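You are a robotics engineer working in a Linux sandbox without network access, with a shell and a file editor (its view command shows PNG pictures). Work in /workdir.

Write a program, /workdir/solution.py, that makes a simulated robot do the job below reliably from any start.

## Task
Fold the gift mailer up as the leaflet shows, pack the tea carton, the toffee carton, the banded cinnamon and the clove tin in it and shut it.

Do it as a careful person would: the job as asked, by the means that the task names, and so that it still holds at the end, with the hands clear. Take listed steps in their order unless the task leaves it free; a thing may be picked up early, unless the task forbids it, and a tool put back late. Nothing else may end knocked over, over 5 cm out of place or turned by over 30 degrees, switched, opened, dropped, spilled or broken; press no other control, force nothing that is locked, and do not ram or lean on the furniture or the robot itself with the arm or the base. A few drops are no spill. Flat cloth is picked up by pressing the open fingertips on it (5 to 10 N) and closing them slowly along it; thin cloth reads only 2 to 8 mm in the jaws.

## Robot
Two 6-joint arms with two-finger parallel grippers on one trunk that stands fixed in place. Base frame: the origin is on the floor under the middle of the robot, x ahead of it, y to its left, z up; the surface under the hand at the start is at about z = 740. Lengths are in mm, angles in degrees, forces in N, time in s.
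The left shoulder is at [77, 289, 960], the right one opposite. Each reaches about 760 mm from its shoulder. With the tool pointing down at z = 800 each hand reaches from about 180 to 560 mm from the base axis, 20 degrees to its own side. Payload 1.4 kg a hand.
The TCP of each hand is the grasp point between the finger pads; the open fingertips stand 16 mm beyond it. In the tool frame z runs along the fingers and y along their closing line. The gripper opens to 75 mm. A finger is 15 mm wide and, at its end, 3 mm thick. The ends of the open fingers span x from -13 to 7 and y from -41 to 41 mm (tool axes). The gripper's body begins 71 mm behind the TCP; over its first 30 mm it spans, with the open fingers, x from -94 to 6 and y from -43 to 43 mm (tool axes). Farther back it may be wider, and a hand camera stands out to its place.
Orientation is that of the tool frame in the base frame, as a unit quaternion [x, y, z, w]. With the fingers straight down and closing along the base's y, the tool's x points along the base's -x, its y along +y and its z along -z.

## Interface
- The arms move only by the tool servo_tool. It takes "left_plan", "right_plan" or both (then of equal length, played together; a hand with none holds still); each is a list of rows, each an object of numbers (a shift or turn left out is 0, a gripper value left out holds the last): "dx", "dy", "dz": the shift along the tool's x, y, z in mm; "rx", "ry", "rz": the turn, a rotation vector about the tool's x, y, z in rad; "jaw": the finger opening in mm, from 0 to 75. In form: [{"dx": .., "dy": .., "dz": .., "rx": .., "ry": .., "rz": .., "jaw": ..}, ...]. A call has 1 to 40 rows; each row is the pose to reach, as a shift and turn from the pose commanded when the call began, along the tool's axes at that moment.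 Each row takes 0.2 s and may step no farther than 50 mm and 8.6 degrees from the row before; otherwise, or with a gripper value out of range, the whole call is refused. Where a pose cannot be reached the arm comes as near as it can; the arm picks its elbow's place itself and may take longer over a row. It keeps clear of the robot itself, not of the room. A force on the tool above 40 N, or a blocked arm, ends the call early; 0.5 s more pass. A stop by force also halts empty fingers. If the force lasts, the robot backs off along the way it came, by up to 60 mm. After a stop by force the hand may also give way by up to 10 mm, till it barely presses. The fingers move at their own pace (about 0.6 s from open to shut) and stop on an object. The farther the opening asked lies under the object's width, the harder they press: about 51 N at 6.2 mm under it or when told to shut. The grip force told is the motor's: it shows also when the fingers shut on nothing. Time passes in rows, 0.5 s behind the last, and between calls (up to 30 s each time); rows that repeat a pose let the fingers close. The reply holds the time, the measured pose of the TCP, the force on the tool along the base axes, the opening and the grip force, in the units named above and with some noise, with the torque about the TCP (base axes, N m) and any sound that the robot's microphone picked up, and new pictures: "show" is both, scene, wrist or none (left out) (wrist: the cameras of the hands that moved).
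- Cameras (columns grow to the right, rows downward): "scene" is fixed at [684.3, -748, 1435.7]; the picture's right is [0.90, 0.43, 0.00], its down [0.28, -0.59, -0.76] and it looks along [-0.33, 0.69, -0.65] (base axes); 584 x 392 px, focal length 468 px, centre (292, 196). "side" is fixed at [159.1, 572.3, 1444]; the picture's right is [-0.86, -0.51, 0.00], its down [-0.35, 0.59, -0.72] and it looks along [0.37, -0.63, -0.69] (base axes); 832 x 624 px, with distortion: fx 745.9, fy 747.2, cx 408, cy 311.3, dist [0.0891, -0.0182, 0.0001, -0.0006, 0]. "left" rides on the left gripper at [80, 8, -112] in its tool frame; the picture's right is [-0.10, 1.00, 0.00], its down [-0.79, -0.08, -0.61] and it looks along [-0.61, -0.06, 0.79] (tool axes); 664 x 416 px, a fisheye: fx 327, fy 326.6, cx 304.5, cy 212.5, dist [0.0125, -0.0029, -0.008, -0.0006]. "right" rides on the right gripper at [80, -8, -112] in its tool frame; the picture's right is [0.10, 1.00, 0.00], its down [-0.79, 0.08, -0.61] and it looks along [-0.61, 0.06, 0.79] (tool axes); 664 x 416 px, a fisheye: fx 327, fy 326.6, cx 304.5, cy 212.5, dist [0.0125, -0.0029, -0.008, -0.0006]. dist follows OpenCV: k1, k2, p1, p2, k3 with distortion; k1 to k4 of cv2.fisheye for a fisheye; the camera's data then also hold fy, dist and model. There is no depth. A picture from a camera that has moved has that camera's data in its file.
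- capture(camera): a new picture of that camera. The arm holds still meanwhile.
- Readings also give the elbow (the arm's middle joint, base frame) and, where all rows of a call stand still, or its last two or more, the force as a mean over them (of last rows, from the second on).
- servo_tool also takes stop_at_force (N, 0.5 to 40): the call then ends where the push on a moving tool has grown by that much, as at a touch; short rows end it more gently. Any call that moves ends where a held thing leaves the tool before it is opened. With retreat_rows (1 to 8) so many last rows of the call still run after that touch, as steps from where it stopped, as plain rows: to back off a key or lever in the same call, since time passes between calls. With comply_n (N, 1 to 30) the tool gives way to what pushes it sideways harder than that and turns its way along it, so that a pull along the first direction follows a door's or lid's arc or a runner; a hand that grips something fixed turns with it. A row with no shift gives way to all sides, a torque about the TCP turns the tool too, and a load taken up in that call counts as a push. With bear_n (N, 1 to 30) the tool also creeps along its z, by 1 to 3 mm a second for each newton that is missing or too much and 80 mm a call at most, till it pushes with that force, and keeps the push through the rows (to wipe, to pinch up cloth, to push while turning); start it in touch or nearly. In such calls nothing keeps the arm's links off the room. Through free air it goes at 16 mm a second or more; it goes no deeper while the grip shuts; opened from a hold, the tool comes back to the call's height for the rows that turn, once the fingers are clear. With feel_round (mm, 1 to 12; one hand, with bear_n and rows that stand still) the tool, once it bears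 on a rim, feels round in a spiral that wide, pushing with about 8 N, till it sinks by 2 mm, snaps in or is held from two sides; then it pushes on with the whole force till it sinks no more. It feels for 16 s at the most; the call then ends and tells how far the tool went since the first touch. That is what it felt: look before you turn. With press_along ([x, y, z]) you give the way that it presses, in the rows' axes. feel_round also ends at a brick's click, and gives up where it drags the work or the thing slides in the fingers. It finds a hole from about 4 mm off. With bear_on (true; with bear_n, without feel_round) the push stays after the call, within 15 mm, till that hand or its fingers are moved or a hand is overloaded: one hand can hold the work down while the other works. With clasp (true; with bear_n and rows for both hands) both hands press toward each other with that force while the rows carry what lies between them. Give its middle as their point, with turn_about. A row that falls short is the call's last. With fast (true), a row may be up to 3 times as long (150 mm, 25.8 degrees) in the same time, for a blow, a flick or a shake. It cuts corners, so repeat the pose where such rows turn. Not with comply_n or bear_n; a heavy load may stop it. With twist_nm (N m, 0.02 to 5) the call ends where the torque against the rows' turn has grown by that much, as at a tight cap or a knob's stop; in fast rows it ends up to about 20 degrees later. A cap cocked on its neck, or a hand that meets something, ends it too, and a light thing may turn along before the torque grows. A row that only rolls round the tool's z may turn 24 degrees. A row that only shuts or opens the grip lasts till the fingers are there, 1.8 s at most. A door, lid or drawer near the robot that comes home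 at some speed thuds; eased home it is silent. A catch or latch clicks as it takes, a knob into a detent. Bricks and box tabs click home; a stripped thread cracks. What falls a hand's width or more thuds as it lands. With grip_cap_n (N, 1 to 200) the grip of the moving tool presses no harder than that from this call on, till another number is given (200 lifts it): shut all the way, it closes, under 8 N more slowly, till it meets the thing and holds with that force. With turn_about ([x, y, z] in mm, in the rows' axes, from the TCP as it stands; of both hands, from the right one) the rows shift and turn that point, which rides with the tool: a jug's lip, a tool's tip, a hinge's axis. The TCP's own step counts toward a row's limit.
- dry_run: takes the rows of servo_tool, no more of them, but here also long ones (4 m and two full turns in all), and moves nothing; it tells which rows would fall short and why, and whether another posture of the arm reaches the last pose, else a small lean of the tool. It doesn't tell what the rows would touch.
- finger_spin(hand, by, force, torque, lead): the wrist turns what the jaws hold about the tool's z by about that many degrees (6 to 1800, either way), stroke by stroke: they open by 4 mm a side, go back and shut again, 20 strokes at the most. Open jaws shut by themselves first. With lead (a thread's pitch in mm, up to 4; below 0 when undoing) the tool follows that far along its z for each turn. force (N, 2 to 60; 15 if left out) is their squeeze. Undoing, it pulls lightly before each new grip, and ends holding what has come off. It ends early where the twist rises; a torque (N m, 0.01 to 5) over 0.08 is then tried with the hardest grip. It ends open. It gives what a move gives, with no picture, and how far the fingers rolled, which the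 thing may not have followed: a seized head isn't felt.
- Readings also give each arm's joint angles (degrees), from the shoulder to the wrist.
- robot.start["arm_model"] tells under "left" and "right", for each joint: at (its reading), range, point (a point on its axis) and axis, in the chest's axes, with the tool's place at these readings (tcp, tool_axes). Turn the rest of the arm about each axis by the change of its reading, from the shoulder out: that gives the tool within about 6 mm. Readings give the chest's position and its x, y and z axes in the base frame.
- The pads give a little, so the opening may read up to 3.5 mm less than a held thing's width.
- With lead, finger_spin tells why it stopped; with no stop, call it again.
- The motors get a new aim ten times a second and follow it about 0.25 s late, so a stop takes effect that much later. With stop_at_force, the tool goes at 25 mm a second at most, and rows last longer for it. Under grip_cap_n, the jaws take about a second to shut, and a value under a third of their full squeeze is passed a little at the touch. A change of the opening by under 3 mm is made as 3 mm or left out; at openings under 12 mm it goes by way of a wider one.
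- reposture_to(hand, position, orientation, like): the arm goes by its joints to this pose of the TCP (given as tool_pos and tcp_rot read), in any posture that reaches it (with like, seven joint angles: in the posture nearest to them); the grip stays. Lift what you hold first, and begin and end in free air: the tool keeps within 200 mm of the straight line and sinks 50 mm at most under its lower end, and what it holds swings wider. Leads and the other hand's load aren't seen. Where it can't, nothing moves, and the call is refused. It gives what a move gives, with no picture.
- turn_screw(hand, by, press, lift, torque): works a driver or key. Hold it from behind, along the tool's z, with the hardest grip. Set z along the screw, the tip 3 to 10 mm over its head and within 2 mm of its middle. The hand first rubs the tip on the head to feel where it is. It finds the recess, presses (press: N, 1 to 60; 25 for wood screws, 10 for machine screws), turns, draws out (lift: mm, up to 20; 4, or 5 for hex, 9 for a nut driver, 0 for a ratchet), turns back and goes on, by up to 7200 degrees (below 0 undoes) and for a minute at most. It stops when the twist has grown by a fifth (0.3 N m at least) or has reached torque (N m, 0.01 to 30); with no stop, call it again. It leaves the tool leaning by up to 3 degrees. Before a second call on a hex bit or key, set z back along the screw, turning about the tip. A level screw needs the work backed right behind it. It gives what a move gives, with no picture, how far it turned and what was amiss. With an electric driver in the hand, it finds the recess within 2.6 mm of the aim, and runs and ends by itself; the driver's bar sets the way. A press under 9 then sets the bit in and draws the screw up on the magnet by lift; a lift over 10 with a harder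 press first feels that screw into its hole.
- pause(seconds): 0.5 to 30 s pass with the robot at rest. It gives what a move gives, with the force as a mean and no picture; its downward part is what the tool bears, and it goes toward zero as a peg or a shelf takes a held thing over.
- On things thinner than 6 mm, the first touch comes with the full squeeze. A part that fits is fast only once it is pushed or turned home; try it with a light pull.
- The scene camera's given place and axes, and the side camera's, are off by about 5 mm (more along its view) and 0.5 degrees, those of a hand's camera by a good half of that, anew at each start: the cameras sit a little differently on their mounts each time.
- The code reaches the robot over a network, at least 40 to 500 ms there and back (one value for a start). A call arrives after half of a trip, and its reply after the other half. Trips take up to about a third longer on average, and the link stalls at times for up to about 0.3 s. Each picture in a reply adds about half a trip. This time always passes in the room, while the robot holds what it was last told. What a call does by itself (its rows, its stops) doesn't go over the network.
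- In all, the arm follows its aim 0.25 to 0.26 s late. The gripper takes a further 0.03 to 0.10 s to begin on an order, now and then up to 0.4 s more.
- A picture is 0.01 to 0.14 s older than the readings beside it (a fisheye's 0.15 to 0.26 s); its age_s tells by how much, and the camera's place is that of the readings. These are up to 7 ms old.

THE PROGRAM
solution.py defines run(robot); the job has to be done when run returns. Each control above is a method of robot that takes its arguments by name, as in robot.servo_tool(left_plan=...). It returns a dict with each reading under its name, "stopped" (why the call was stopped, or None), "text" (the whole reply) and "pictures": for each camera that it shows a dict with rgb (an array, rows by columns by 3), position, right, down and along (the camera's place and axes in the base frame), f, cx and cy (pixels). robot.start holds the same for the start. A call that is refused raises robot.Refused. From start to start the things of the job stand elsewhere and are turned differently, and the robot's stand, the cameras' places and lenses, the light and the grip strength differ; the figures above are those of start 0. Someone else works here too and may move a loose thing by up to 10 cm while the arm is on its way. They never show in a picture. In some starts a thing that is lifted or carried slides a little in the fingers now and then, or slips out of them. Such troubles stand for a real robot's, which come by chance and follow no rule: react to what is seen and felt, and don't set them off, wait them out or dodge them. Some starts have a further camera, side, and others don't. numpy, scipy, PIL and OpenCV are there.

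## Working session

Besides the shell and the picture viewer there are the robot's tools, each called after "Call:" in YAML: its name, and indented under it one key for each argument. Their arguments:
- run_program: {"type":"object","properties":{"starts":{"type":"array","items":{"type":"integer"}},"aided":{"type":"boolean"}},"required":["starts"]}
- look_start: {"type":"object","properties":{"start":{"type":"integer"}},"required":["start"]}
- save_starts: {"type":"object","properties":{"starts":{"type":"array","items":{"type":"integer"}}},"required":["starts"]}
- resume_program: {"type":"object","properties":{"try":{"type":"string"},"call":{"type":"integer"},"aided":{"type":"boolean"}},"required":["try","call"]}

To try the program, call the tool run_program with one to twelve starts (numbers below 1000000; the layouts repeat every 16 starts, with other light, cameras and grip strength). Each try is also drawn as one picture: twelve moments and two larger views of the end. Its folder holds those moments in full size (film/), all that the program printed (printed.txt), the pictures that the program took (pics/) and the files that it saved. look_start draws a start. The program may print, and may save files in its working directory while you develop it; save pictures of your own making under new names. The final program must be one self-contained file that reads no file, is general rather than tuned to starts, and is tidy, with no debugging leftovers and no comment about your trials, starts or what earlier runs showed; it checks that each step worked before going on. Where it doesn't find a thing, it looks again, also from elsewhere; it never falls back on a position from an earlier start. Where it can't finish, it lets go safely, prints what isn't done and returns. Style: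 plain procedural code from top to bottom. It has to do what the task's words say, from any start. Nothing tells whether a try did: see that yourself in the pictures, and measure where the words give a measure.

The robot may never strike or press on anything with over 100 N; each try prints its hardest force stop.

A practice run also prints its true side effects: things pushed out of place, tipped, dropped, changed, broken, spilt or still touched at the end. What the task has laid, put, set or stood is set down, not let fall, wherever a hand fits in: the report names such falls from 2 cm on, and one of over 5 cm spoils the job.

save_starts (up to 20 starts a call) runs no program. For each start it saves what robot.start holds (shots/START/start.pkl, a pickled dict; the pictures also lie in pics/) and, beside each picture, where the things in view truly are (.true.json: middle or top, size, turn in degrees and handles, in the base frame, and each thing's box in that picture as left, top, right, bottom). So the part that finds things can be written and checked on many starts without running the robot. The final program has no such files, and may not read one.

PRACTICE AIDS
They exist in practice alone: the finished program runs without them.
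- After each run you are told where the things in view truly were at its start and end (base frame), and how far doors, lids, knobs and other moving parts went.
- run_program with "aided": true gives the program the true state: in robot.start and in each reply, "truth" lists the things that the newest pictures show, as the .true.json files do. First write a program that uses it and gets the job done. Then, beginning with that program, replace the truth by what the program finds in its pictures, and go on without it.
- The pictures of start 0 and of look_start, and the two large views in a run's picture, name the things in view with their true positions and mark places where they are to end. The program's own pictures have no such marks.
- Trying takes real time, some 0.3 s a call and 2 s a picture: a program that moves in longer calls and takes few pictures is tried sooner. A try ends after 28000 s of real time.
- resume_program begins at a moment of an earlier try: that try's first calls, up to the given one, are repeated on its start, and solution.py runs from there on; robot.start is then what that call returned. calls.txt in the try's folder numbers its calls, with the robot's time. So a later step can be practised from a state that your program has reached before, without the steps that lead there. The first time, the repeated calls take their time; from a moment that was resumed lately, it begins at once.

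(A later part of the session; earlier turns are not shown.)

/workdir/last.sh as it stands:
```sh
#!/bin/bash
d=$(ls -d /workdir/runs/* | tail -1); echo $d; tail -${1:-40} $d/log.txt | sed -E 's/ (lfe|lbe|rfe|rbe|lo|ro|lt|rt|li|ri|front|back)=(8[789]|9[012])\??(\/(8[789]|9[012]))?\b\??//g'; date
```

Call:
resume_program:
  try: "072_start6"
  call: 53
  aided: true

```text
start 6: the program ran to its end; ended at 187 s after 32 calls; force stops 0; side effects: gift is still touched; gift right front ear is still touched; picture: runs/073_start6/film.png
truly, at the start (base frame, mm): gift mailer middle [573.0, -241.0, 741.0], turned 106.0 degrees; tea carton middle [610.0, 124.0, 750.0], turned 88.0 degrees; gift mailer inside top [569.0, -242.0, 743.0], turned 106.0 degrees; toffee carton middle [339.0, 155.0, 749.0], turned -32.0 degrees; banded cinnamon middle [322.0, -471.0, 749.0], turned 111.0 degrees; clove tin middle [409.0, -537.0, 749.0], turned 78.0 degrees; gift mailer right lid wing middle [374.0, -177.0, 741.0], turned to 0.0 degrees (shut 90.0, open 0.0); gift mailer right back ear middle [456.0, -144.0, 741.0], turned to 0.0 degrees (shut 90.0, open 0.0); gift mailer right inner wall middle [518.0, -44.0, 741.0], turned to 0.0 degrees (shut 90.0, open 0.0); gift mailer right wall top middle [527.0, -78.0, 741.0], turned to 0.0 degrees (shut 90.0, open 0.0); gift mailer right outer wall middle [537.0, -111.0, 741.0], turned to -0.0 degrees (shut 90.0, open 0.0); gift mailer tuck flap middle [325.0, -310.0, 741.0], turned to -0.0 degrees (shut 90.0, open 0.0); gift mailer lid middle [405.0, -288.0, 741.0], turned to -0.0 degrees (shut 90.0, open 0.0); gift mailer left lid wing middle [435.0, -399.0, 741.0], turned to 0.0 degrees (shut 90.0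, open 0.0); gift mailer back wall middle [488.0, -265.0, 741.0], turned to -0.0 degrees (shut 90.0, open 0.0); gift mailer right front ear middle [623.0, -98.0, 741.0], turned to -0.0 degrees (shut 90.0, open 0.0)
truly, at the end (base frame, mm): gift mailer middle [426.0, 34.0, 741.0], turned 166.0 degrees; tea carton middle [505.0, 382.0, 750.0], turned -178.0 degrees; gift mailer inside top [425.0, 30.0, 743.0], turned 166.0 degrees; toffee carton middle [346.0, 381.0, 749.0], turned 0.0 degrees; banded cinnamon middle [350.0, -636.0, 749.0], turned 180.0 degrees; clove tin middle [409.0, -537.0, 749.0], turned 78.0 degrees; gift mailer right front ear middle [326.0, 148.0, 741.0], turned to -0.1 degrees (shut 90.0, open 0.0); gift mailer back wall middle [405.0, -51.0, 741.0], turned to 0.0 degrees (shut 90.0, open 0.0); gift mailer right outer wall middle [295.0, 66.0, 742.0], turned to 0.0 degrees (shut 90.0, open 0.0); gift mailer right wall top middle [261.0, 75.0, 742.0], turned to 0.1 degrees (shut 90.0, open 0.0); gift mailer left back ear middle [527.0, -80.0, 742.0], turned to 0.5 degrees (shut 90.0, open 0.0); gift mailer lid middle [385.0, -135.0, 742.0], turned to 0.0 degrees (shut 90.0, open 0.0); gift mailer front wall middle [447.0, 119.0, 741.0], turned to -0.0 degrees (shut 90.0, open 0.0); gift mailer right back ear middle [284.0, -20.0, 742.0], turned to 0.5 degrees (shut 90.0, open 0.0); gift mailer left outer wall middle [557.0, 2.0, 742.0], turned to 0.2 degrees (shut 90.0, open 0.0); gift mailer right inner wall middle [228.0, 83.0, 742.0], turned to 0.1 degrees (shut 90.0, open 0.0)
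truly, parts that move: gift mailer right lid wing turns from 90 (shut) to 0 (open) degrees: 0 at the start, 0 to 0.1 on the way, 0.1 at the end; gift mailer right back ear turns from 90 (shut) to 0 (open) degrees: 0 at the start, 0 to 0.5 on the way, 0.5 at the end; gift mailer right inner wall turns from 90 (shut) to 0 (open) degrees: 0 at the start, 0 to 0.1 on the way, 0.1 at the end; gift mailer right wall top turns from 90 (shut) to 0 (open) degrees: 0 at the start, 0 to 0.2 on the way, 0.1 at the end; gift mailer right outer wall turns from 90 (shut) to 0 (open) degrees: -0 at the start, -0 to 0.2 on the way, 0 at the end; gift mailer tuck flap turns from 90 (shut) to 0 (open) degrees: -0 at the start, -0 to -0 on the way, 0 at the end; gift mailer lid turns from 90 (shut) to 0 (open) degrees: -0 at the start, -0 to -0 on the way, 0 at the end; gift mailer left lid wing turns from 90 (shut) to 0 (open) degrees: 0 at the start, 0 to 0.4 on the way, 0.4 at the end
trouble: a move ended early (out of reach)
```

```bash
cd /workdir && ./last.sh 60 | cut -c1-200; tail -3 $(ls -d runs/* | tail -1)/printed.txt
```

```text
/workdir/runs/073_start6
  fit ['7ri'] 325 0.26 mis 0.002 [573 -241 -164][ 575.1 -245.  -164.6]
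('dragged', 12, array([  82.9, -314. ,    2.8])) r [  79.2 -314.9    3.4] F [  1.   -5.6 -10.2] w 75.0 [485 -24 -160]
  fit ['8le', '9ri', '10sc'] 1658 0.24 mis 0.001 [485 -23 -160][ 487.1  -26.1 -160.1]
  fit ['11ri'] 341 0.3 mis 0.002 [485 -23 -160][ 488.3  -26.4 -160.1]
('dragged', 12, array([ 49.8, -50.6,   2.8])) r [ 48.4 -51.7   2.7] F [  0.2  -5.7 -11. ] w 75.0 [473 14 -159]
  fit ['12le', '13ri', '14sc'] 1595 0.24 mis 0.001 [473 15 -159][ 475.8   13.  -159.2]
  fit ['15ri'] 267 0.22 mis 0.002 [473 15 -159][ 477.4   12.8 -159.1]
!! servo_tool None left hand out of reach, approached as far as the arm can: row 32 (row 32: the arm would meet the robot's body; short by 9.0 mm and 0.0 degrees) | left joints allow a turn about the 
RECOVER a move ended early (out of reach)
!! servo_tool None left hand out of reach, approached as far as the arm can: row 1 (row 1: the arm would meet the robot's body; short by 12.0 mm and 0.0 degrees) | left joints allow a turn about the t
TROUBLE a move ended early (out of reach)
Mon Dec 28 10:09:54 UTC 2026
trouble: a move ended early (out of reach)
```

```bash
cd /workdir; wc parts/*; cat parts/10_model.py parts/20_see.py
```

```text
  203  1185  8834 parts/10_model.py
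  262  1537 12902 parts/20_see.py
  112   713  5413 parts/25_find.py
  233  1266 10010 parts/30_move.py
   70   352  2836 parts/35_goods.py
  257  1545 11520 parts/40_arrange.py
  265  1694 12123 parts/50_fold.py
   31   153  1305 parts/60_pack.py
   77   443  3548 parts/70_shut.py
 1510  8888 68491 total
import re

import cv2
import numpy as np
from scipy.ndimage import (binary_opening, distance_transform_edt, gaussian_filter,
                           gaussian_filter1d, label, map_coordinates)
from scipy.spatial.transform import Rotation

TABLE = 740.0
CARD = 2.8
X, Y, Z = np.eye(3)
SIDE = {"left": 1, "right": -1}
OTHER = {"left": "right", "right": "left"}


def unit(vector):
    return vector / (np.linalg.norm(vector, axis=-1, keepdims=True) + 1e-12)


def dot(a, b):
    return np.sum(a * b, axis=-1)


def turn(axis, degrees):
    x, y, z = axis
    cross = np.array([[0, -z, y], [z, 0, -x], [-y, x, 0]])
    angle = np.radians(degrees)
    return np.eye(3) + np.sin(angle) * cross + (1 - np.cos(angle)) * cross @ cross


def wrap(degrees, period=360):
    return (degrees + period / 2) % period - period / 2


# ---------------------------------------------------------------- the arms

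JOINT_POINTS = np.array([[60, 0, 960], [80, 0, 960], [80, 0, 1224], [325, 0, 1284],
                         [325, 0, 1210], [325, 0, 1174.0]]) - 300 * Y
JOINT_AXES = np.array([Z, Y, Y, Y, -X, -Z])
JOINT_ZERO = np.array([0, 0, 90, 90, 90, 0.0])
JOINT_LOW = np.array([-148, -88, 2, -88, 2, -118.0])
JOINT_HIGH = np.array([173, 118, 175, 88, 178, 118.0])
TOOL_ZERO = np.array([281, -300, 1043.7])
TOOL_DOWN = np.diag([-1, 1, -1.0])


def forward(hand, joints):
    """TCP, tool axes, and a point on and the direction of each joint's axis."""
    rot, shift, points, axes = np.eye(3), np.zeros(3), [], []
    for point, axis, angle in zip(JOINT_POINTS, JOINT_AXES, joints - JOINT_ZERO):
        points.append(rot @ point + shift)
        axes.append(rot @ axis)
        step = turn(axis, angle)
        shift = shift + rot @ (point - step @ point)
        rot = rot @ step
    mirror = np.diag([1, -SIDE[hand], 1])
    return (mirror @ (rot @ TOOL_ZERO + shift), mirror @ rot @ TOOL_DOWN @ mirror,
            np.array(points) @ mirror, -SIDE[hand] * np.array(axes) @ mirror)


def inverse(hand, position, rot):
    """Joint angles for a tool pose, and the room left to the nearest limit."""
    mirror = np.diag([1, -SIDE[hand], 1])
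    position, rot = mirror @ position, mirror @ rot @ mirror
    wrist = position - 166.3 * rot[:, 2] - 44 * rot[:, 0] - JOINT_POINTS[0]
    swing = np.degrees(np.arctan2(wrist[1], wrist[0]))
    rot = turn(Z, -swing) @ rot
    pitch = np.arctan2(-rot[0, 2], -rot[2, 2])
    lean = -np.degrees(np.arcsin(np.clip(rot[1, 2], -1, 1)))
    rest = (turn(Y, np.degrees(pitch)) @ turn(-X, lean)).T @ rot @ TOOL_DOWN
    out = np.hypot(wrist[0], wrist[1]) - 20 + 74 * np.sin(pitch)
    up = wrist[2] + 74 * np.cos(pitch)
    upper, fore, span = 264, np.hypot(245, 60), np.hypot(out, up)
    bend = np.arccos(np.clip((span**2 - upper**2 - fore**2) / (2 * upper * fore), -1, 1))
    shoulder = np.arctan2(out, up) - np.arctan2(fore * np.sin(bend), upper + fore * np.cos(bend))
    elbow = bend + np.arctan2(60, 245)
    joints = np.r_[swing, np.degrees([shoulder, elbow, pitch + np.pi - shoulder - elbow]),
                   90 + lean, -np.degrees(np.arctan2(rest[1, 0], rest[0, 0]))]
    return joints, min((joints - JOINT_LOW).min(), (JOINT_HIGH - joints).min(),
                       upper + fore - span)


# -------------------------------------------------------------- the mailer
# Its own axes: x from the front wall to the lid, y to the left, z up.

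def mirrored(half):
    return half + [(x, -y) for x, y in half[::-1]]


def lay_out_panels():
    """Each panel's parent, its way out from its crease, that crease's place, and its outline."""
    panels = {
        "base": (None, X, 0, mirrored([(-56.5, 103.2), (56.5, 103.2)])),
        "front": ("base", -X, 56.5, mirrored(
            [(-56.5, 100), (-119.2, 100), (-119.2, 10), (-113, 8), (-109.5, 3)])),
        "back": ("base", X, 56.5, mirrored([(56.5, 100), (119.5, 100)])),
        "lid": ("back", X, 119.5, mirrored([(119.5, 92), (229.5, 92)])),
        "tuck": ("lid", X, 229.5, mirrored(
            [(229.5, 87.8), (264, 87.8), (275, 85), (283.5, 77), (286.3, 66)])),
    }
    ear = np.array([(59, 100), (59, 152), (102, 152), (115.6, 128), (117, 100)])
    wing = [(120, 92), (124.4, 104.4), (135, 120.3), (152, 135.4), (171, 146), (204, 146),
            (223.6, 92)]
    inner = [(54, 173), (51, 233.7), (41, 233.7), (39, 236.5), (21, 236.5), (19, 233.7)]
    for side, sign in SIDE.items():
        for name, parent, crease, outline in [
            ("front ear", "front", 100, ear * (-1, 1)),
            ("back ear", "back", 100, ear),
            ("wing", "lid", 92, wing),
            ("outer", "base", 103.2,
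             [(58.2, 103.2), (58.2, 166.3), (-58.2, 166.3), (-58.2, 103.2)]),
            ("top", side + " outer", 166.3, [(54, 166.3), (54, 173), (-54, 173), (-54, 166.3)]),
            ("inner", side + " top", 173, inner + [(-x, y) for x, y in inner[::-1]]),
        ]:
            panels[f"{side} {name}"] = (parent, sign * Y, crease, np.array(outline) * (1, sign))
    return panels


PANELS = lay_out_panels()
NAMES = list(PANELS)
PARENTS = [NAMES.index(panel[0]) if panel[0] else -1 for panel in PANELS.values()]
SLOTS = [np.array([(18.3, 94.3), (41.7, 94.3), (41.7, 98.7), (18.3, 98.7)]) * (a, b)
         for a in (1, -1) for b in (1, -1)]


def draw_blank():
    """The flat blank as a map of panel numbers, two cells a millimetre."""
    chart = np.full((1200, 1200), -1, np.int16)
    shapes = [(panel[3], number) for number, panel in enumerate(PANELS.values())]
    for outline, number in shapes + [(slot, -1) for slot in SLOTS]:
        cv2.fillPoly(chart, [np.int32(np.round(np.array(outline) * 2 + 600))], number)
    return chart


BLANK = draw_blank()


def panel_at(flat):
    cell = np.clip(np.round(flat[..., :2] * 2 + 600), 0, 1199).astype(int)
    return BLANK[cell[..., 1], cell[..., 0]]


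def sample_edges():
    """Points along all edges: panel, place, outward normal, and whether it is a crease."""
    rows = []
    shapes = [(panel[3], number) for number, panel in enumerate(PANELS.values())]
    for outline, number in shapes + [(slot, 0) for slot in SLOTS]:
        corners = np.c_[np.array(outline, float), np.zeros(len(outline))]
        for a, b in zip(corners, np.roll(corners, -1, axis=0)):
            count = int(np.linalg.norm(b - a) / 4)
            for point in a + np.outer((np.arange(count) + 0.5) / max(count, 1), b - a):
                normal = unit(np.cross(b - a, Z))
                if panel_at(point - 1.5 * normal) != number:
                    normal = -normal
                beyond = panel_at(point + 1.5 * normal)
                if beyond < 0 or PARENTS[beyond] != number:
                    rows.append((number, point, normal, beyond >= 0 and beyond == PARENTS[number]))
    return [np.array(column) for column in zip(*rows)]


def sample_rims():
    """Points round each panel, close enough for its outline to bend in a fisheye picture."""
    rows = []
    for number, panel in enumerate(PANELS.values()):
        corners = np.c_[np.array(panel[3], float), np.zeros(len(panel[3]))]
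        for a, b in zip(corners, np.roll(corners, -1, axis=0)):
            count = 1 + int(np.linalg.norm(b - a) / 30)
            rows += [(number, point) for point in np.linspace(a, b, count, endpoint=False)]
    return [np.array(column) for column in zip(*rows)]


EDGE_PANEL, EDGE_POINT, EDGE_NORMAL, EDGE_CREASE = sample_edges()
RIM_PANEL, RIM_POINT = sample_rims()

# What is estimated: the mailer's place, its creases, and the errors of joints and cameras.
PLACE = slice(0, 3)
CREASE = {name: 2 + number for number, name in enumerate(NAMES) if number}
BUILD = {"left": slice(19, 32), "right": slice(32, 45)}
PLAY = {"left": slice(45, 51), "right": slice(51, 57)}
MOUNT = {"left": slice(57, 63), "right": slice(63, 69), "scene": slice(69, 75),
         "side": slice(75, 81)}


def panel_frames(values):
    """For each panel the turn and shift that take the flat blank to the room."""
    rots = [turn(Z, values[2])]
    shifts = [np.array([values[0], values[1], TABLE + CARD / 2])]
    for name, parent in zip(NAMES[1:], PARENTS[1:]):
        out, crease = PANELS[name][1:3]
        step = turn((out[1], -out[0], 0), values[CREASE[name]])
        shifts.append(shifts[parent] + rots[parent] @ (out - step @ out) * crease)
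        rots.append(rots[parent] @ step)
    return np.array(rots), np.array(shifts)


def card_hits(frames, eye, points):
    """How far from the eye each ray through the points meets each panel (inf for a miss)."""
    rots, shifts = frames
    eyes = np.einsum("kji,kj->ki", rots, eye - shifts)[:, None]
    rays = np.einsum("kji,nj->kni", rots, unit(points - eye))
    far = -eyes[..., 2] / (rays[..., 2] + 1e-9)
    hit = panel_at(eyes + far[..., None] * rays) == np.arange(len(NAMES))[:, None]
    return np.where(hit & (far > 0), far, np.inf)


# ------------------------------------------------------------------ seeing

HUES = {"table": (-0.135, 0.015), "card": (0.07, 0.085), "grey": (0, 0.015),
        "tea carton": (-0.135, 0.14), "toffee carton": (0.28, 0.03),
        "banded cinnamon": (0.17, 0.11), "clove tin": (0.11, 0.24)}
KIND = {name: number for number, name in enumerate(HUES)}
JOINT_PLAY = np.array([0.1, 0.12, 0.12, 0.25, 0.25, 0.25])
BACKLASH = np.array([0.17, 0.08, 0.06, 0.06, 0.1, 0.06])
belief = {}
arms = {}


def start_belief():
    build = [1, 1.5, 1.5, 2.5, 1.5, 1.5, 5, 5, 5, 3, 3, 0.7, 0.7]
    spread = np.r_[300, 300, 90, np.full(16, 0.2), build, build, JOINT_PLAY, JOINT_PLAY,
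                   np.tile([2.5, 2.5, 4, 0.35, 0.35, 0.35], 2), np.tile([5, 5, 8, 0.5, 0.5, 0.5], 2)]
    belief.update(values=np.zeros(len(spread)), cover=np.diag(spread**2))


def assume(index, value, spread):
    """Forget what was known of some estimates and start them anew."""
    belief["values"][index] = value
    belief["cover"][index, :] = belief["cover"][:, index] = 0
    doubt(index, spread)


def doubt(index, spread):
    index = np.arange(len(belief["values"]))[index]
    belief["cover"][index, index] += np.square(spread)


def true_tool(hand, joints, values):
    """Where the tool really is: the joints' zeros, the arm's seat and its links are all off."""
    error = values[BUILD[hand]]
    position, rot, points, axes = forward(hand, joints + error[:6] + values[PLAY[hand]])
    slides = np.vstack([X, Y, Z, unit(points[2] - points[1]), unit(points[3] - points[2])])
    seat = turn(X, error[11]) @ turn(Y, error[12])
    position = points[0] + seat @ (position + error[6:11] @ slides - points[0])
    return position, seat @ rot, points, axes, slides


def take_view(name, picture):
    """A picture with its hue, what each pixel shows, and the joints behind it."""
    rgb = gaussian_filter(picture["rgb"].astype(np.float32), (0.7, 0.7, 0))
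    light = rgb.sum(axis=2) + 20
    hue = (rgb[..., :2] - rgb[..., 1:]) / light[..., None]
    off = np.array([np.hypot(hue[..., 0] - a, hue[..., 1] - b) for a, b in HUES.values()])
    view = dict(picture, name=name, hue=hue, light=light, kind=np.uint8(off.argmin(axis=0)),
                card=np.uint8((off[KIND["card"]] < 0.045) & (light > 80)),
                table=np.uint8(off[KIND["table"]] < 0.06))
    if name in SIDE:
        arm = arms[name]
        view.update(read=forward(name, arm["read"]), joints=arm["read"] - arm["way"] * BACKLASH)
    return view


def true_camera(view, values):
    """A camera's place and axes, with the estimated errors taken out."""
    name = view["name"]
    eye, axes = np.array(view["position"]), np.c_[view["right"], view["down"], view["along"]]
    if name in SIDE:
        position, rot = true_tool(name, view["joints"], values)[:2]
        change = rot @ view["read"][1].T
        eye, axes = position + change @ (eye - view["read"][0]), change @ axes
    error = values[MOUNT[name]]
    return eye + axes @ error[:3], axes @ Rotation.from_rotvec(np.radians(error[3:])).as_matrix()


def project(view, camera, points):
    local = (points - camera[0]) @ camera[1]
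    radius = np.hypot(local[..., 0], local[..., 1]) + 1e-9
    angle = np.arctan2(radius, local[..., 2])
    k = view.get("dist", np.zeros(5))
    if view.get("model") == "fisheye":
        bent = np.minimum(angle, 1.3) * np.polyval(np.r_[k[::-1], 1], np.minimum(angle, 1.3)**2)
    else:
        bent = np.tan(np.minimum(angle, 0.9))
        bent = bent * (1 + k[0] * bent**2 + k[1] * bent**4)
    focal = np.array([view["f"], view.get("fy", view["f"])])
    return local[..., :2] * (bent / radius)[..., None] * focal + (view["cx"], view["cy"])


def read(image, pixels, order=1):
    return map_coordinates(image, [pixels[..., 1], pixels[..., 0]], order=order,
                           output=np.float32, cval=0)


def visible_edges(values, eye):
    """The mailer's edge points in sight: panel, place, way across, and what lies behind."""
    frames = rots, shifts = panel_frames(values)
    rot = rots[EDGE_PANEL]
    points = np.einsum("nij,nj->ni", rot, EDGE_POINT) + shifts[EDGE_PANEL]
    normal, face = np.einsum("nij,nj->ni", rot, EDGE_NORMAL), rot[:, :, 2]
    ray = unit(points - eye)
    across = unit(np.cross(np.cross(face, normal), ray))
    across *= np.sign(dot(across, normal))[:, None]
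    hidden = card_hits(frames, eye, points).min(axis=0) < dot(points - eye, ray) - 5
    free = np.isinf(card_hits(frames, eye, points + 4 * across).min(axis=0)) & ~EDGE_CREASE
    skin = np.where(free | (dot(normal, ray) > 0), np.sign(dot(across, face)), 0)
    skin = np.where(EDGE_CREASE, -np.sign(dot(face, ray)), skin)
    points = points + face * (skin * CARD / 2)[:, None]
    return EDGE_PANEL[~hidden], points[~hidden], across[~hidden], free[~hidden]


def match_edges(view, values, reach):
    """Find the edges within reach pixels of where they are expected; the misses are in mm."""
    camera = true_camera(view, values)
    panel, points, across, free = visible_edges(values, camera[0])
    pixels = project(view, camera, points)
    way = project(view, camera, points + across) - pixels
    scale = np.linalg.norm(way, axis=1) + 1e-9
    steps = np.arange(-reach - 5, reach + 5.1, 0.5)
    lines = pixels[:, None] + steps[:, None] * unit(way)[:, None]
    card, table = read(view["card"], lines, 0), read(view["table"], lines, 0)
    inside = np.maximum(card[:, :-20], card[:, 4:-16])
    red = read(view["hue"][..., 0], lines)
    rim = (red[:, 7:-13] - red[:, 13:-7]) * inside * np.maximum(table[:, 20:], table[:, 16:-4])
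    shade = np.log(read(view["light"], lines) + 1)
    line = gaussian_filter1d(np.abs(shade[:, 8:-12] - shade[:, 12:-8]), 3, axis=1)
    line *= inside * np.maximum(card[:, 20:], card[:, 16:-4]) * (reach <= 6)
    strength = np.where(free[:, None], rim / 0.07, line / 0.04)
    best = strength.argmax(axis=1)
    near = np.abs(np.arange(strength.shape[1]) - best[:, None]) <= 4
    weight = near * np.maximum(strength - 0.6 * strength.max(axis=1, keepdims=True), 0)
    miss = weight @ steps[10:-10] / (weight.sum(axis=1) + 1e-9) / scale
    found = (strength.max(axis=1) > 1) & (best > 0) & (best < strength.shape[1] - 1)
    noise = np.where(free, 0.4, 1.2) + 1 / scale
    return panel[found], points[found], across[found], miss[found], noise[found], scale[found]


def sensitivity(view, values, points, across, panel=None):
    """How far the points seem to shift across their edges for a unit of each estimate."""
    def lever(point, axis):
        return np.radians(dot(across, np.cross(axis, points - point)))

    name = view["name"]
    table = np.zeros((len(points), len(values)))
    eye, axes = true_camera(view, values)
    table[:, MOUNT[name]] = -np.c_[across @ axes, np.transpose([lever(eye, a) for a in axes.T])]
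    if panel is None:
        return table
    if name in SIDE:
        pivots, axes, slides = true_tool(name, view["joints"], values)[2:]
        table[:, PLAY[name]] = -np.transpose([lever(*joint) for joint in zip(pivots, axes)])
        table[:, BUILD[name]] = np.c_[table[:, PLAY[name]], -across @ slides.T,
                                      -lever(pivots[0], X), -lever(pivots[0], Y)]
    rots, shifts = panel_frames(values)
    table[:, PLACE] = np.c_[across[:, :2], lever(shifts[0], Z)]
    chain = panel.copy()
    while chain.max(initial=0) > 0:
        for number in np.unique(chain[chain > 0]):
            out, crease = PANELS[NAMES[number]][1:3]
            swing = lever(rots[number] @ out * crease + shifts[number],
                          rots[number] @ np.cross(out, Z))
            table[chain == number, CREASE[NAMES[number]]] = swing[chain == number]
        chain = np.where(chain > 0, np.take(PARENTS, chain), 0)
    return table


def covered(view, camera, values):
    """How much card and how much table lies inside the mailer's outline, in square mm."""
    rots, shifts = panel_frames(values)
    points = np.einsum("nij,nj->ni", rots[RIM_PANEL], RIM_POINT) + shifts[RIM_PANEL]
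    rims = np.int32(np.round(project(view, camera, points) * 16))
    mask = np.zeros(view["card"].shape, np.uint8)
    for number in range(len(NAMES)):
        cv2.fillPoly(mask, [rims[RIM_PANEL == number]], 255, shift=4)
    scale = view["f"] / np.linalg.norm(camera[0] - at(0, 0, 0))
    return np.array([cv2.countNonZero(mask & view[kind]) for kind in ("card", "table")]) / scale**2


def misfit(views):
    """The share of the mailer's outline through which the table shows."""
    values = belief["values"]
    card, table = sum(covered(view, true_camera(view, values), values) for view in views)
    return (table + 100) / (card + table + 100)


def fit_outline(views):
    """Move the much doubted estimates till the mailer's outline covers the card that is seen."""
    start, spread = belief["values"].copy(), np.sqrt(np.diag(belief["cover"]))
    loose = np.flatnonzero(spread[:len(NAMES) + 2] > 3.5)
    cameras = [true_camera(view, start) for view in views]

    def score(values):
        card, table = sum(covered(view, camera, values) for view, camera in zip(views, cameras))
        return card - table - 25 * np.sum(((values - start) / spread)**2)

    best = start
    for size in (0.8, 0.5, 0.3, 0.2, 0.1, 0.1):
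        for index in loose:
            trials = best + np.outer(np.arange(-3, 4) * size * spread[index],
                                     np.arange(len(best)) == index)
            best = max(trials, key=score)
    return best


def fit_views(views, reaches=(12, 6, 4, 3, 3)):
    """Improve the belief by the edges in these views."""
    prior, values = np.linalg.inv(belief["cover"]), fit_outline(views)
    for reach in reaches:
        found = [match_edges(view, values, reach) for view in views]
        table = np.vstack([sensitivity(view, values, points, across, panel)
                           for view, (panel, points, across, *_) in zip(views, found)])
        miss, noise, scale = (np.concatenate(column) for column in list(zip(*found))[3:])
        step = np.zeros(len(values))
        for width in (reach / 2, reach / 4, reach / 5):
            weight = 1 / (1 + ((miss - table @ step) * scale / width)**2) / (2 * noise)**2
            known = prior + table.T @ (table * weight[:, None])
            step = np.linalg.solve(known, table.T @ (weight * miss)
                                   + prior @ (belief["values"] - values))
        values += step
    belief.update(values=values, cover=np.linalg.inv(known))
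    return len(miss), np.median(np.abs(miss - table @ step) * scale)


def measure(table, miss, noise):
    """Improve the belief by measurements with these sensitivities."""
    cover = belief["cover"]
    gain = cover @ table.T @ np.linalg.inv(table @ cover @ table.T + noise**2 * np.eye(len(miss)))
    belief.update(values=belief["values"] + gain @ miss, cover=cover - gain @ table @ cover)


def find_fingertip(brightness, pixel):
    """The middle of the topmost part of the dark finger near a pixel."""
    column, row = np.int32(pixel) - (28, 32)
    patch = brightness[row:row + 58, column:column + 57].astype(float)
    dark, light = np.percentile(patch[-8:], 10), np.percentile(patch[:24], 25)
    share = np.clip((light - patch) / (light - dark + 1e-6) * 2 - 0.5, 0, 1)
    solid = cv2.morphologyEx(np.uint8(share > 0.5), cv2.MORPH_OPEN, np.ones((3, 3)))
    count, labels = cv2.connectedComponents(solid)
    if count < 2 or light < dark + 25:
        return None
    finger = labels == np.bincount(labels[-1], minlength=count)[1:].argmax() + 1
    if finger[:3].any() or not 120 < finger.sum() < 1600:
        return None
    share *= cv2.dilate(np.uint8(finger), np.ones((5, 5)))
    above = np.cumsum(share.sum(axis=1)) - share.sum(axis=1)
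    share *= np.clip((30 - above) / (share.sum(axis=1) + 1e-6), 0, 1)[:, None]
    return np.tensordot(np.indices(share.shape)[::-1], share) / share.sum() + (column, row)


def fit_fingertips(views):
    """Learn how a hand's camera sits from the open fingertips, which are dark in all its views."""
    view, values = views[-1], belief["values"]
    brightness = np.max([view["rgb"] for view in views], axis=(0, 3))
    position, rot = true_tool(view["name"], view["joints"], values)[:2]
    camera = true_camera(view, values)
    tables, misses = [], []
    for point in position + np.array([[5, -38.9, 15], [5, 38.9, 15]]) @ rot.T:
        pixel = project(view, camera, point)
        seen = find_fingertip(brightness, pixel)
        if seen is None:
            return False
        across = aim(point - camera[0], camera[1][:, 0]).T[:2]
        misses.append(np.linalg.solve((project(view, camera, point + across) - pixel).T,
                                      seen - pixel))
        tables.append(sensitivity(view, values, np.array([point, point]), across))
    measure(np.vstack(tables), np.concatenate(misses), 0.3)
    return True
```

```bash
cd /workdir; cat parts/25_find.py parts/30_move.py
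```

```text
# ----------------------------------------------------------------- finding
# A good's pose is the middle of its foot and the turn of its length: x, y, z, degrees.

GOODS = {"tea carton": (75, 45, 20), "toffee carton": (70, 42, 18),
         "banded cinnamon": (90, 28, 19), "clove tin": (48, 48, 19)}
TRUNK = 130
CELL = 4
GRID = np.stack(np.meshgrid(np.arange(0, 1000, CELL), np.arange(-800, 800, CELL), [0],
                            indexing="ij"), axis=-1)[:, :, 0].astype(float)
room = {}


def from_above(view, height):
    """What a view shows at each cell of a level plane; grey where it shows nothing."""
    camera = true_camera(view, belief["values"])
    points = GRID + (TABLE + height) * Z
    kinds = read(view["kind"] + 1, project(view, camera, points), 0) - 1
    ahead = unit(points - camera[0]) @ camera[1][:, 2] > (0.3 if view["name"] in SIDE else 0.65)
    return np.where(ahead & (kinds >= 0), kinds, KIND["grey"])


def around(chart, near, far):
    """The mean of a chart over a ring round each cell."""
    cells = np.arange(-(far // CELL), far // CELL + 1) * CELL
    radius = np.hypot(*np.meshgrid(cells, cells))
    ring = np.float32((radius >= near) & (radius <= far))
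    return cv2.filter2D(np.float32(chart), -1, ring / ring.sum(), borderType=cv2.BORDER_CONSTANT)


def corners(name, pose):
    length, width, height = GOODS[name]
    angles = np.radians(np.arange(45, 405, 22.5 if length == width else 90))
    ring = np.c_[np.cos(angles), np.sin(angles), 0 * angles]
    foot = ring / ring.max() * (length / 2, width / 2, 0) @ turn(Z, pose[3]).T + pose[:3]
    return np.r_[foot, foot + height * Z]


def fit_good(view, name, pose):
    """The pose near a guess where a good's outline best covers its colour, and how well."""
    camera = true_camera(view, belief["values"])
    own = np.uint8(view["kind"] == KIND[name])
    ground = (view["kind"] == KIND["table"]) | cv2.erode(view["card"], np.ones((5, 5)))

    def shares(pose):
        hull = cv2.convexHull(np.int32(project(view, camera, corners(name, pose)) * 16))
        mask = cv2.fillConvexPoly(np.zeros_like(own), hull, 1, shift=4)
        return np.array([cv2.countNonZero(mask & own), cv2.countNonZero(mask & ground),
                         cv2.contourArea(hull) / 256 + 1])

    for size in (8, 8, 4, 2, 1, 1):
        for way in np.array([(0, 0, 0, 3), (1, 0, 0, 0), (0, 1, 0, 0)]):
            trials = pose + np.outer((0, 1, -1, 2, -2, 3, -3, 4, -4), way * size / 2 * (1, 1, 1, 1.8))
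            pose = max(trials, key=lambda trial: shares(trial) @ (1, -1, 0))
    own, ground, area = shares(pose)
    return pose, (own - ground / 2) / area


def find_good(views, name, floor=0, near=None, within=140):
    """Search views for a good that lies on the table or on card; None if it isn't seen."""
    scores = []
    for view in views:
        kinds = from_above(view, floor + 15)
        own = kinds == KIND[name]
        score = around(own, 0, 36) * (around(kinds <= KIND["card"], 56, 76) - 2 * around(own, 56, 76))
        if near is not None:
            score *= np.linalg.norm((GRID - near)[..., :2], axis=2) < within
        scores.append(score)
    total = np.sum(scores, axis=0) * (room["table"] > -10)
    cell = np.unravel_index(total.argmax(), total.shape)
    guess = np.r_[GRID[cell][:2], TABLE + floor, 0]
    pose, quality = max((fit_good(view, name, guess) for view, score in zip(views, scores)
                         if score[cell] > 0.02), key=lambda fit: fit[1], default=(None, 0))
    return pose if quality > 0.22 else None


def find_blank(views):
    """Search views for the flat blank, at all turns; its place and how well it fits."""
    kinds = np.array([from_above(view, CARD) for view in views])
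    card, table = (kinds == KIND["card"]).sum(axis=0), (kinds == KIND["table"]).sum(axis=0)
    chart = np.float32((card - table) / np.maximum(card + table, 1))
    cells = np.arange(-80, 81) * CELL
    spots = np.stack(np.meshgrid(cells, cells, [0], indexing="ij"), axis=-1)[:, :, 0]
    fits = []
    for yaw in range(-180, 180, 4):
        inside = np.float32(panel_at(spots @ turn(Z, yaw)) >= 0)
        shape = 2 * inside - cv2.dilate(inside, np.ones((15, 15)))
        score = cv2.filter2D(chart, -1, shape / np.abs(shape).sum(), borderType=cv2.BORDER_CONSTANT)
        fits.append((score.max(), *GRID.reshape(-1, 3)[score.argmax(), :2], yaw))
    return max(fits)[1:], max(fits)[0]


def footprint(place):
    """The cells that the flat blank covers at a place."""
    return panel_at((GRID - (*place[:2], 0)) @ turn(Z, place[2])) >= 0


def map_table(views):
    """Chart the table top, and how far each cell is from what stands behind it or the trunk."""
    bare = np.any([from_above(view, 0) == KIND["table"] for view in views], axis=0)
    pieces = label(binary_opening(bare | footprint(belief["values"][PLACE]), iterations=2))[0]
    top = np.uint8(pieces == np.bincount(pieces[pieces > 0]).argmax())
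    top = cv2.morphologyEx(top, cv2.MORPH_CLOSE, np.ones((27, 27))) > 0
    ahead = GRID[..., 0]
    room["table"] = CELL * (distance_transform_edt(top) - distance_transform_edt(~top))
    room["clear"] = CELL * distance_transform_edt((top | (ahead < 500)) & (ahead > TRUNK))


def charted(chart, points):
    cells = np.clip((points[..., :2] - GRID[0, 0, :2]) / CELL, 0, np.array(chart.shape) - 1)
    return chart[np.int32(cells[..., 0]), np.int32(cells[..., 1])]


# ------------------------------------------------------------------ moving
# The joints are soft, so a push is made by commanding each joint as much
# beyond its place as its spring needs to give the torque.

STIFFNESS = np.radians([80, 80, 80, 10, 10, 10.0])
FRICTION = np.array([0.3, 0.85, 0.5, 0.55, 0.35, 0.45]) + BACKLASH
TIP = np.array([-1.5, 0, 16])
NO_FORCE = np.zeros(3)
sounds = set()


class Trouble(Exception):
    """A step could not be done as planned."""


def note_readings(reply):
    sounds.update(re.findall(r"\w+", " ".join(re.findall(r"heard:(.*)", reply["text"]))))
    for hand, arm in arms.items():
        if hand + "_joint angles" in reply:
            arm["read"] = np.delete(np.array(reply[hand + "_joint angles"], float), 2)
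        if hand + "_grip_width" in reply:
            arm["width"] = reply[hand + "_grip_width"]


def rest_where_read(hand):
    arm = arms[hand]
    arm.update(sent=arm["read"], planned=arm["read"], way=np.zeros(6), force=NO_FORCE,
               torque=np.zeros(6))


def aim(along, camera_side):
    """Tool axes with the fingers along one way and the hand's camera toward another."""
    z = unit(along)
    x = unit(camera_side - z * dot(camera_side, z))
    return np.c_[x, np.cross(z, x), z]


def where(hand, point=TIP, which="read"):
    """The place of a point of the tool, and the tool's axes."""
    arm = arms[hand]
    joints = arm[which] - (arm["way"] * BACKLASH if which == "read" else 0)
    position, rot = true_tool(hand, joints, belief["values"])[:2]
    return position + rot @ point, rot


def solve(hand, place, rot, point=TIP):
    """The joint readings that bring a point of the tool to a place, and the room left."""
    goal = position = place - rot @ point
    asked = rot
    for _ in range(3):
        got, got_rot = true_tool(hand, inverse(hand, position, asked)[0], belief["values"])[:2]
        position, asked = position + goal - got, rot @ got_rot.T @ asked
    return inverse(hand, position, asked)


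def reach(hand, place, rot, point=TIP):
    """The joints for a pose; at the end of the arm's range the fingers point a little outward."""
    axis = unit(np.cross(rot[:, 2], (place - forward(hand, JOINT_ZERO)[2][0]) * (1, 1, 0)))
    for pitch in range(0, 31, 2):
        joints, room = solve(hand, place, turn(axis, pitch) @ rot, point)
        if room > 3:
            return joints
    raise Trouble(f"the {hand} hand cannot reach {np.round(place)}")


def command(hand, joints, force=NO_FORCE, point=TIP):
    """What to send so that the arm rests at these joints and pushes with this force."""
    arm = arms[hand]
    position, rot, pivots, axes = forward(hand, joints)
    torque = np.cross(axes, position + rot @ point - pivots) @ force / 1000
    way = np.clip(arm["way"] + (joints - arm["planned"]) / 0.1, -1, 1)
    arm.update(planned=joints, way=way, force=force, torque=torque)
    return np.clip(joints + way * FRICTION + torque / STIFFNESS, JOINT_LOW + 0.5, JOINT_HIGH - 0.5)


def path(hand, *stops, point=TIP, step=25):
    """Commands for straight moves through stops of (place, axes) or (place, axes, force)."""
    legs = []
    place, rot = where(hand, point, "planned")
    force = arms[hand]["force"]
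    for stop in stops:
        goal, goal_rot, goal_force = (*stop, NO_FORCE)[:3]
        swing = Rotation.from_matrix(goal_rot @ rot.T).as_rotvec()
        count = 1 + int(max(np.linalg.norm(goal - place) / step, np.linalg.norm(swing) / 0.09,
                            np.linalg.norm(goal_force - force) / 2.5))
        for part in np.arange(1, count + 1) / count:
            joints = reach(hand, place + (goal - place) * part,
                           Rotation.from_rotvec(swing * part).as_matrix() @ rot, point)
            legs.append((joints, force + (goal_force - force) * part))
        place, rot, force = goal, goal_rot, goal_force
    return [command(hand, joints, force, point) for joints, force in legs]


def swing_path(hand, joints):
    """Commands that take the arm by its joints to another posture."""
    start = arms[hand]["planned"]
    count = 1 + int(np.abs(joints - start).max() / 6)
    return [command(hand, start + (joints - start) * part)
            for part in np.arange(1, count + 1) / count]


def gap(hand, start, end):
    """The shift and turn between two commands, along the tool's axes at the first."""
    (a, a_rot), (b, b_rot) = forward(hand, start)[:2], forward(hand, end)[:2]
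    return np.r_[a_rot.T @ (b - a), Rotation.from_matrix(a_rot.T @ b_rot).as_rotvec()]


def short_rows(plans):
    """The hands' commands side by side, with rows put in between where a step is too long."""
    rows = [{hand: arms[hand]["sent"] for hand in plans}]
    for number in range(max(len(plan) for plan in plans.values())):
        last = rows[-1]
        row = {hand: plan[min(number, len(plan) - 1)] for hand, plan in plans.items()}
        gaps = np.array([gap(hand, last[hand], row[hand]) for hand in plans])
        parts = 1 + int(max(np.linalg.norm(gaps[:, :3], axis=1).max() / 42,
                            np.linalg.norm(gaps[:, 3:], axis=1).max() / 0.135))
        rows += [{hand: last[hand] + (row[hand] - last[hand]) * (part + 1) / parts
                  for hand in plans} for part in range(parts)]
    return rows[1:]


def send(robot, plans, jaws=None, settle=1, patience=5, **options):
    """Play the hands' commands together.

    Card that yields between the fingers reads as a thing lost from them, and a light knock as
    a load. Any stop slackens both arms, so they take up their commands again, gently, as often
    as patience allows; after a load, only once.
    """
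    moving, rows = list(plans), short_rows(plans)
    rows += rows[-1:] * settle
    for hand, jaw in (jaws or {}).items():
        arms[hand]["jaw"] = jaw
    while rows:
        calls = {hand + "_plan": [
            dict(zip(("dx", "dy", "dz", "rx", "ry", "rz"),
                     gap(hand, arms[hand]["sent"], row[hand]).tolist()), jaw=float(arms[hand]["jaw"]))
            for row in rows[:40]] for hand in rows[0]}
        reply = robot.servo_tool(**calls, **options)
        note_readings(reply)
        stop = re.search(r"row (\d+) \((\w+) hand\)(.*left the tool)?", reply["stopped"] or "")
        cost = 1 if stop and (stop[3] or stop[2] not in moving) else 3
        if stop and patience >= cost:
            patience -= cost
            rest = rows[min(int(stop[1]), 40, len(rows)) - 1:]
            plans = {hand: [row.get(hand, arm["sent"]) for row in rest] for hand, arm in arms.items()}
            for hand, arm in arms.items():
                arm["sent"] = arm["read"]
                plans[hand][:1] = np.linspace(arm["read"], plans[hand][0], 6)[1:]
            rows = short_rows(plans)
        elif reply["stopped"] or "short" in reply["text"]:
            for hand in arms if reply["stopped"] else rows[0]:
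                rest_where_read(hand)
            raise Trouble(f"a move ended early ({reply['stopped'] or 'out of reach'})")
        else:
            for hand, joints in rows[:40][-1].items():
                arms[hand]["sent"] = joints
            rows = rows[40:]


def move(robot, hand, *stops, point=TIP, step=25, jaw=None, **options):
    jaws = None if jaw is None else {hand: jaw}
    send(robot, {hand: path(hand, *stops, point=point, step=step)}, jaws, **options)


def travel(robot, hand, place, rot, point=TIP, **options):
    """Go straight to a place, turning the tool the way that the wrist's range allows."""
    start, joints = where(hand, point, "planned")[0], arms[hand]["planned"]
    change = reach(hand, place, rot, point) - joints
    stops = [(start + (place - start) * part,
              true_tool(hand, joints + change * part, belief["values"])[1])
             for part in np.linspace(0, 1, 2 + int(np.abs(change).max() / 25))[1:]]
    move(robot, hand, *stops, point=point, step=35, **options)


def follow(robot, hand, stops, point=TIP, most=8):
    """Go through stops of (place, axes, force, opening), making up for each lag by more force."""
    extra = NO_FORCE
    for place, rot, force, jaw in stops:
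        move(robot, hand, (place, rot, force + extra), point=point, step=12, jaw=jaw)
        position, rot, pivots, axes = forward(hand, arms[hand]["read"])
        lever = np.cross(axes, position + rot @ point - pivots)
        give = lever.T @ (lever / STIFFNESS[:, None]) * np.radians(1) / 1000
        extra = extra + 0.7 * np.linalg.solve(give, place - where(hand, point)[0])
        extra *= min(1, most / np.linalg.norm(extra))


def set_jaws(robot, hand, jaw, cap=200):
    send(robot, {hand: [arms[hand]["sent"]] * 5}, {hand: jaw}, grip_cap_n=cap)
    return arms[hand]["width"]


def at(x, y, z):
    """A place in the mailer's axes, z counted from the table."""
    return np.r_[belief["values"][:2], TABLE] + toward(x, y, z)


def toward(x, y, z):
    return turn(Z, belief["values"][2]) @ (x, y, z)


def on(panel, point, angles=None):
    """Where a point of the flat blank is now, or would be with some creases at other angles."""
    values = belief["values"].copy()
    for crease, angle in (angles or {}).items():
        values[CREASE[crease]] = angle
    rots, shifts = panel_frames(values)
    return rots[NAMES.index(panel)] @ point + shifts[NAMES.index(panel)]


def tool(along, camera_side):
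    """Tool axes from two ways in the mailer's axes."""
    return aim(toward(*along), toward(*camera_side))


def fingertip(rot, way, jaw):
    """The tip, in the tool's axes, of the finger that stands farther along a way."""
    return TIP + Y * np.sign(rot[:, 1] @ way) * (jaw / 2 + 1.2)


def photograph(robot, name):
    reply = robot.capture(camera=name)
    note_readings(reply)
    return take_view(name, reply["pictures"][name])


def look(robot, *names, reaches=(12, 6, 4, 3, 3)):
    views = [photograph(robot, name) for name in names]
    for name in set(names) & set(SIDE):
        assume(PLAY[name], 0, JOINT_PLAY)
    fit_views(views, reaches)
    return views
```

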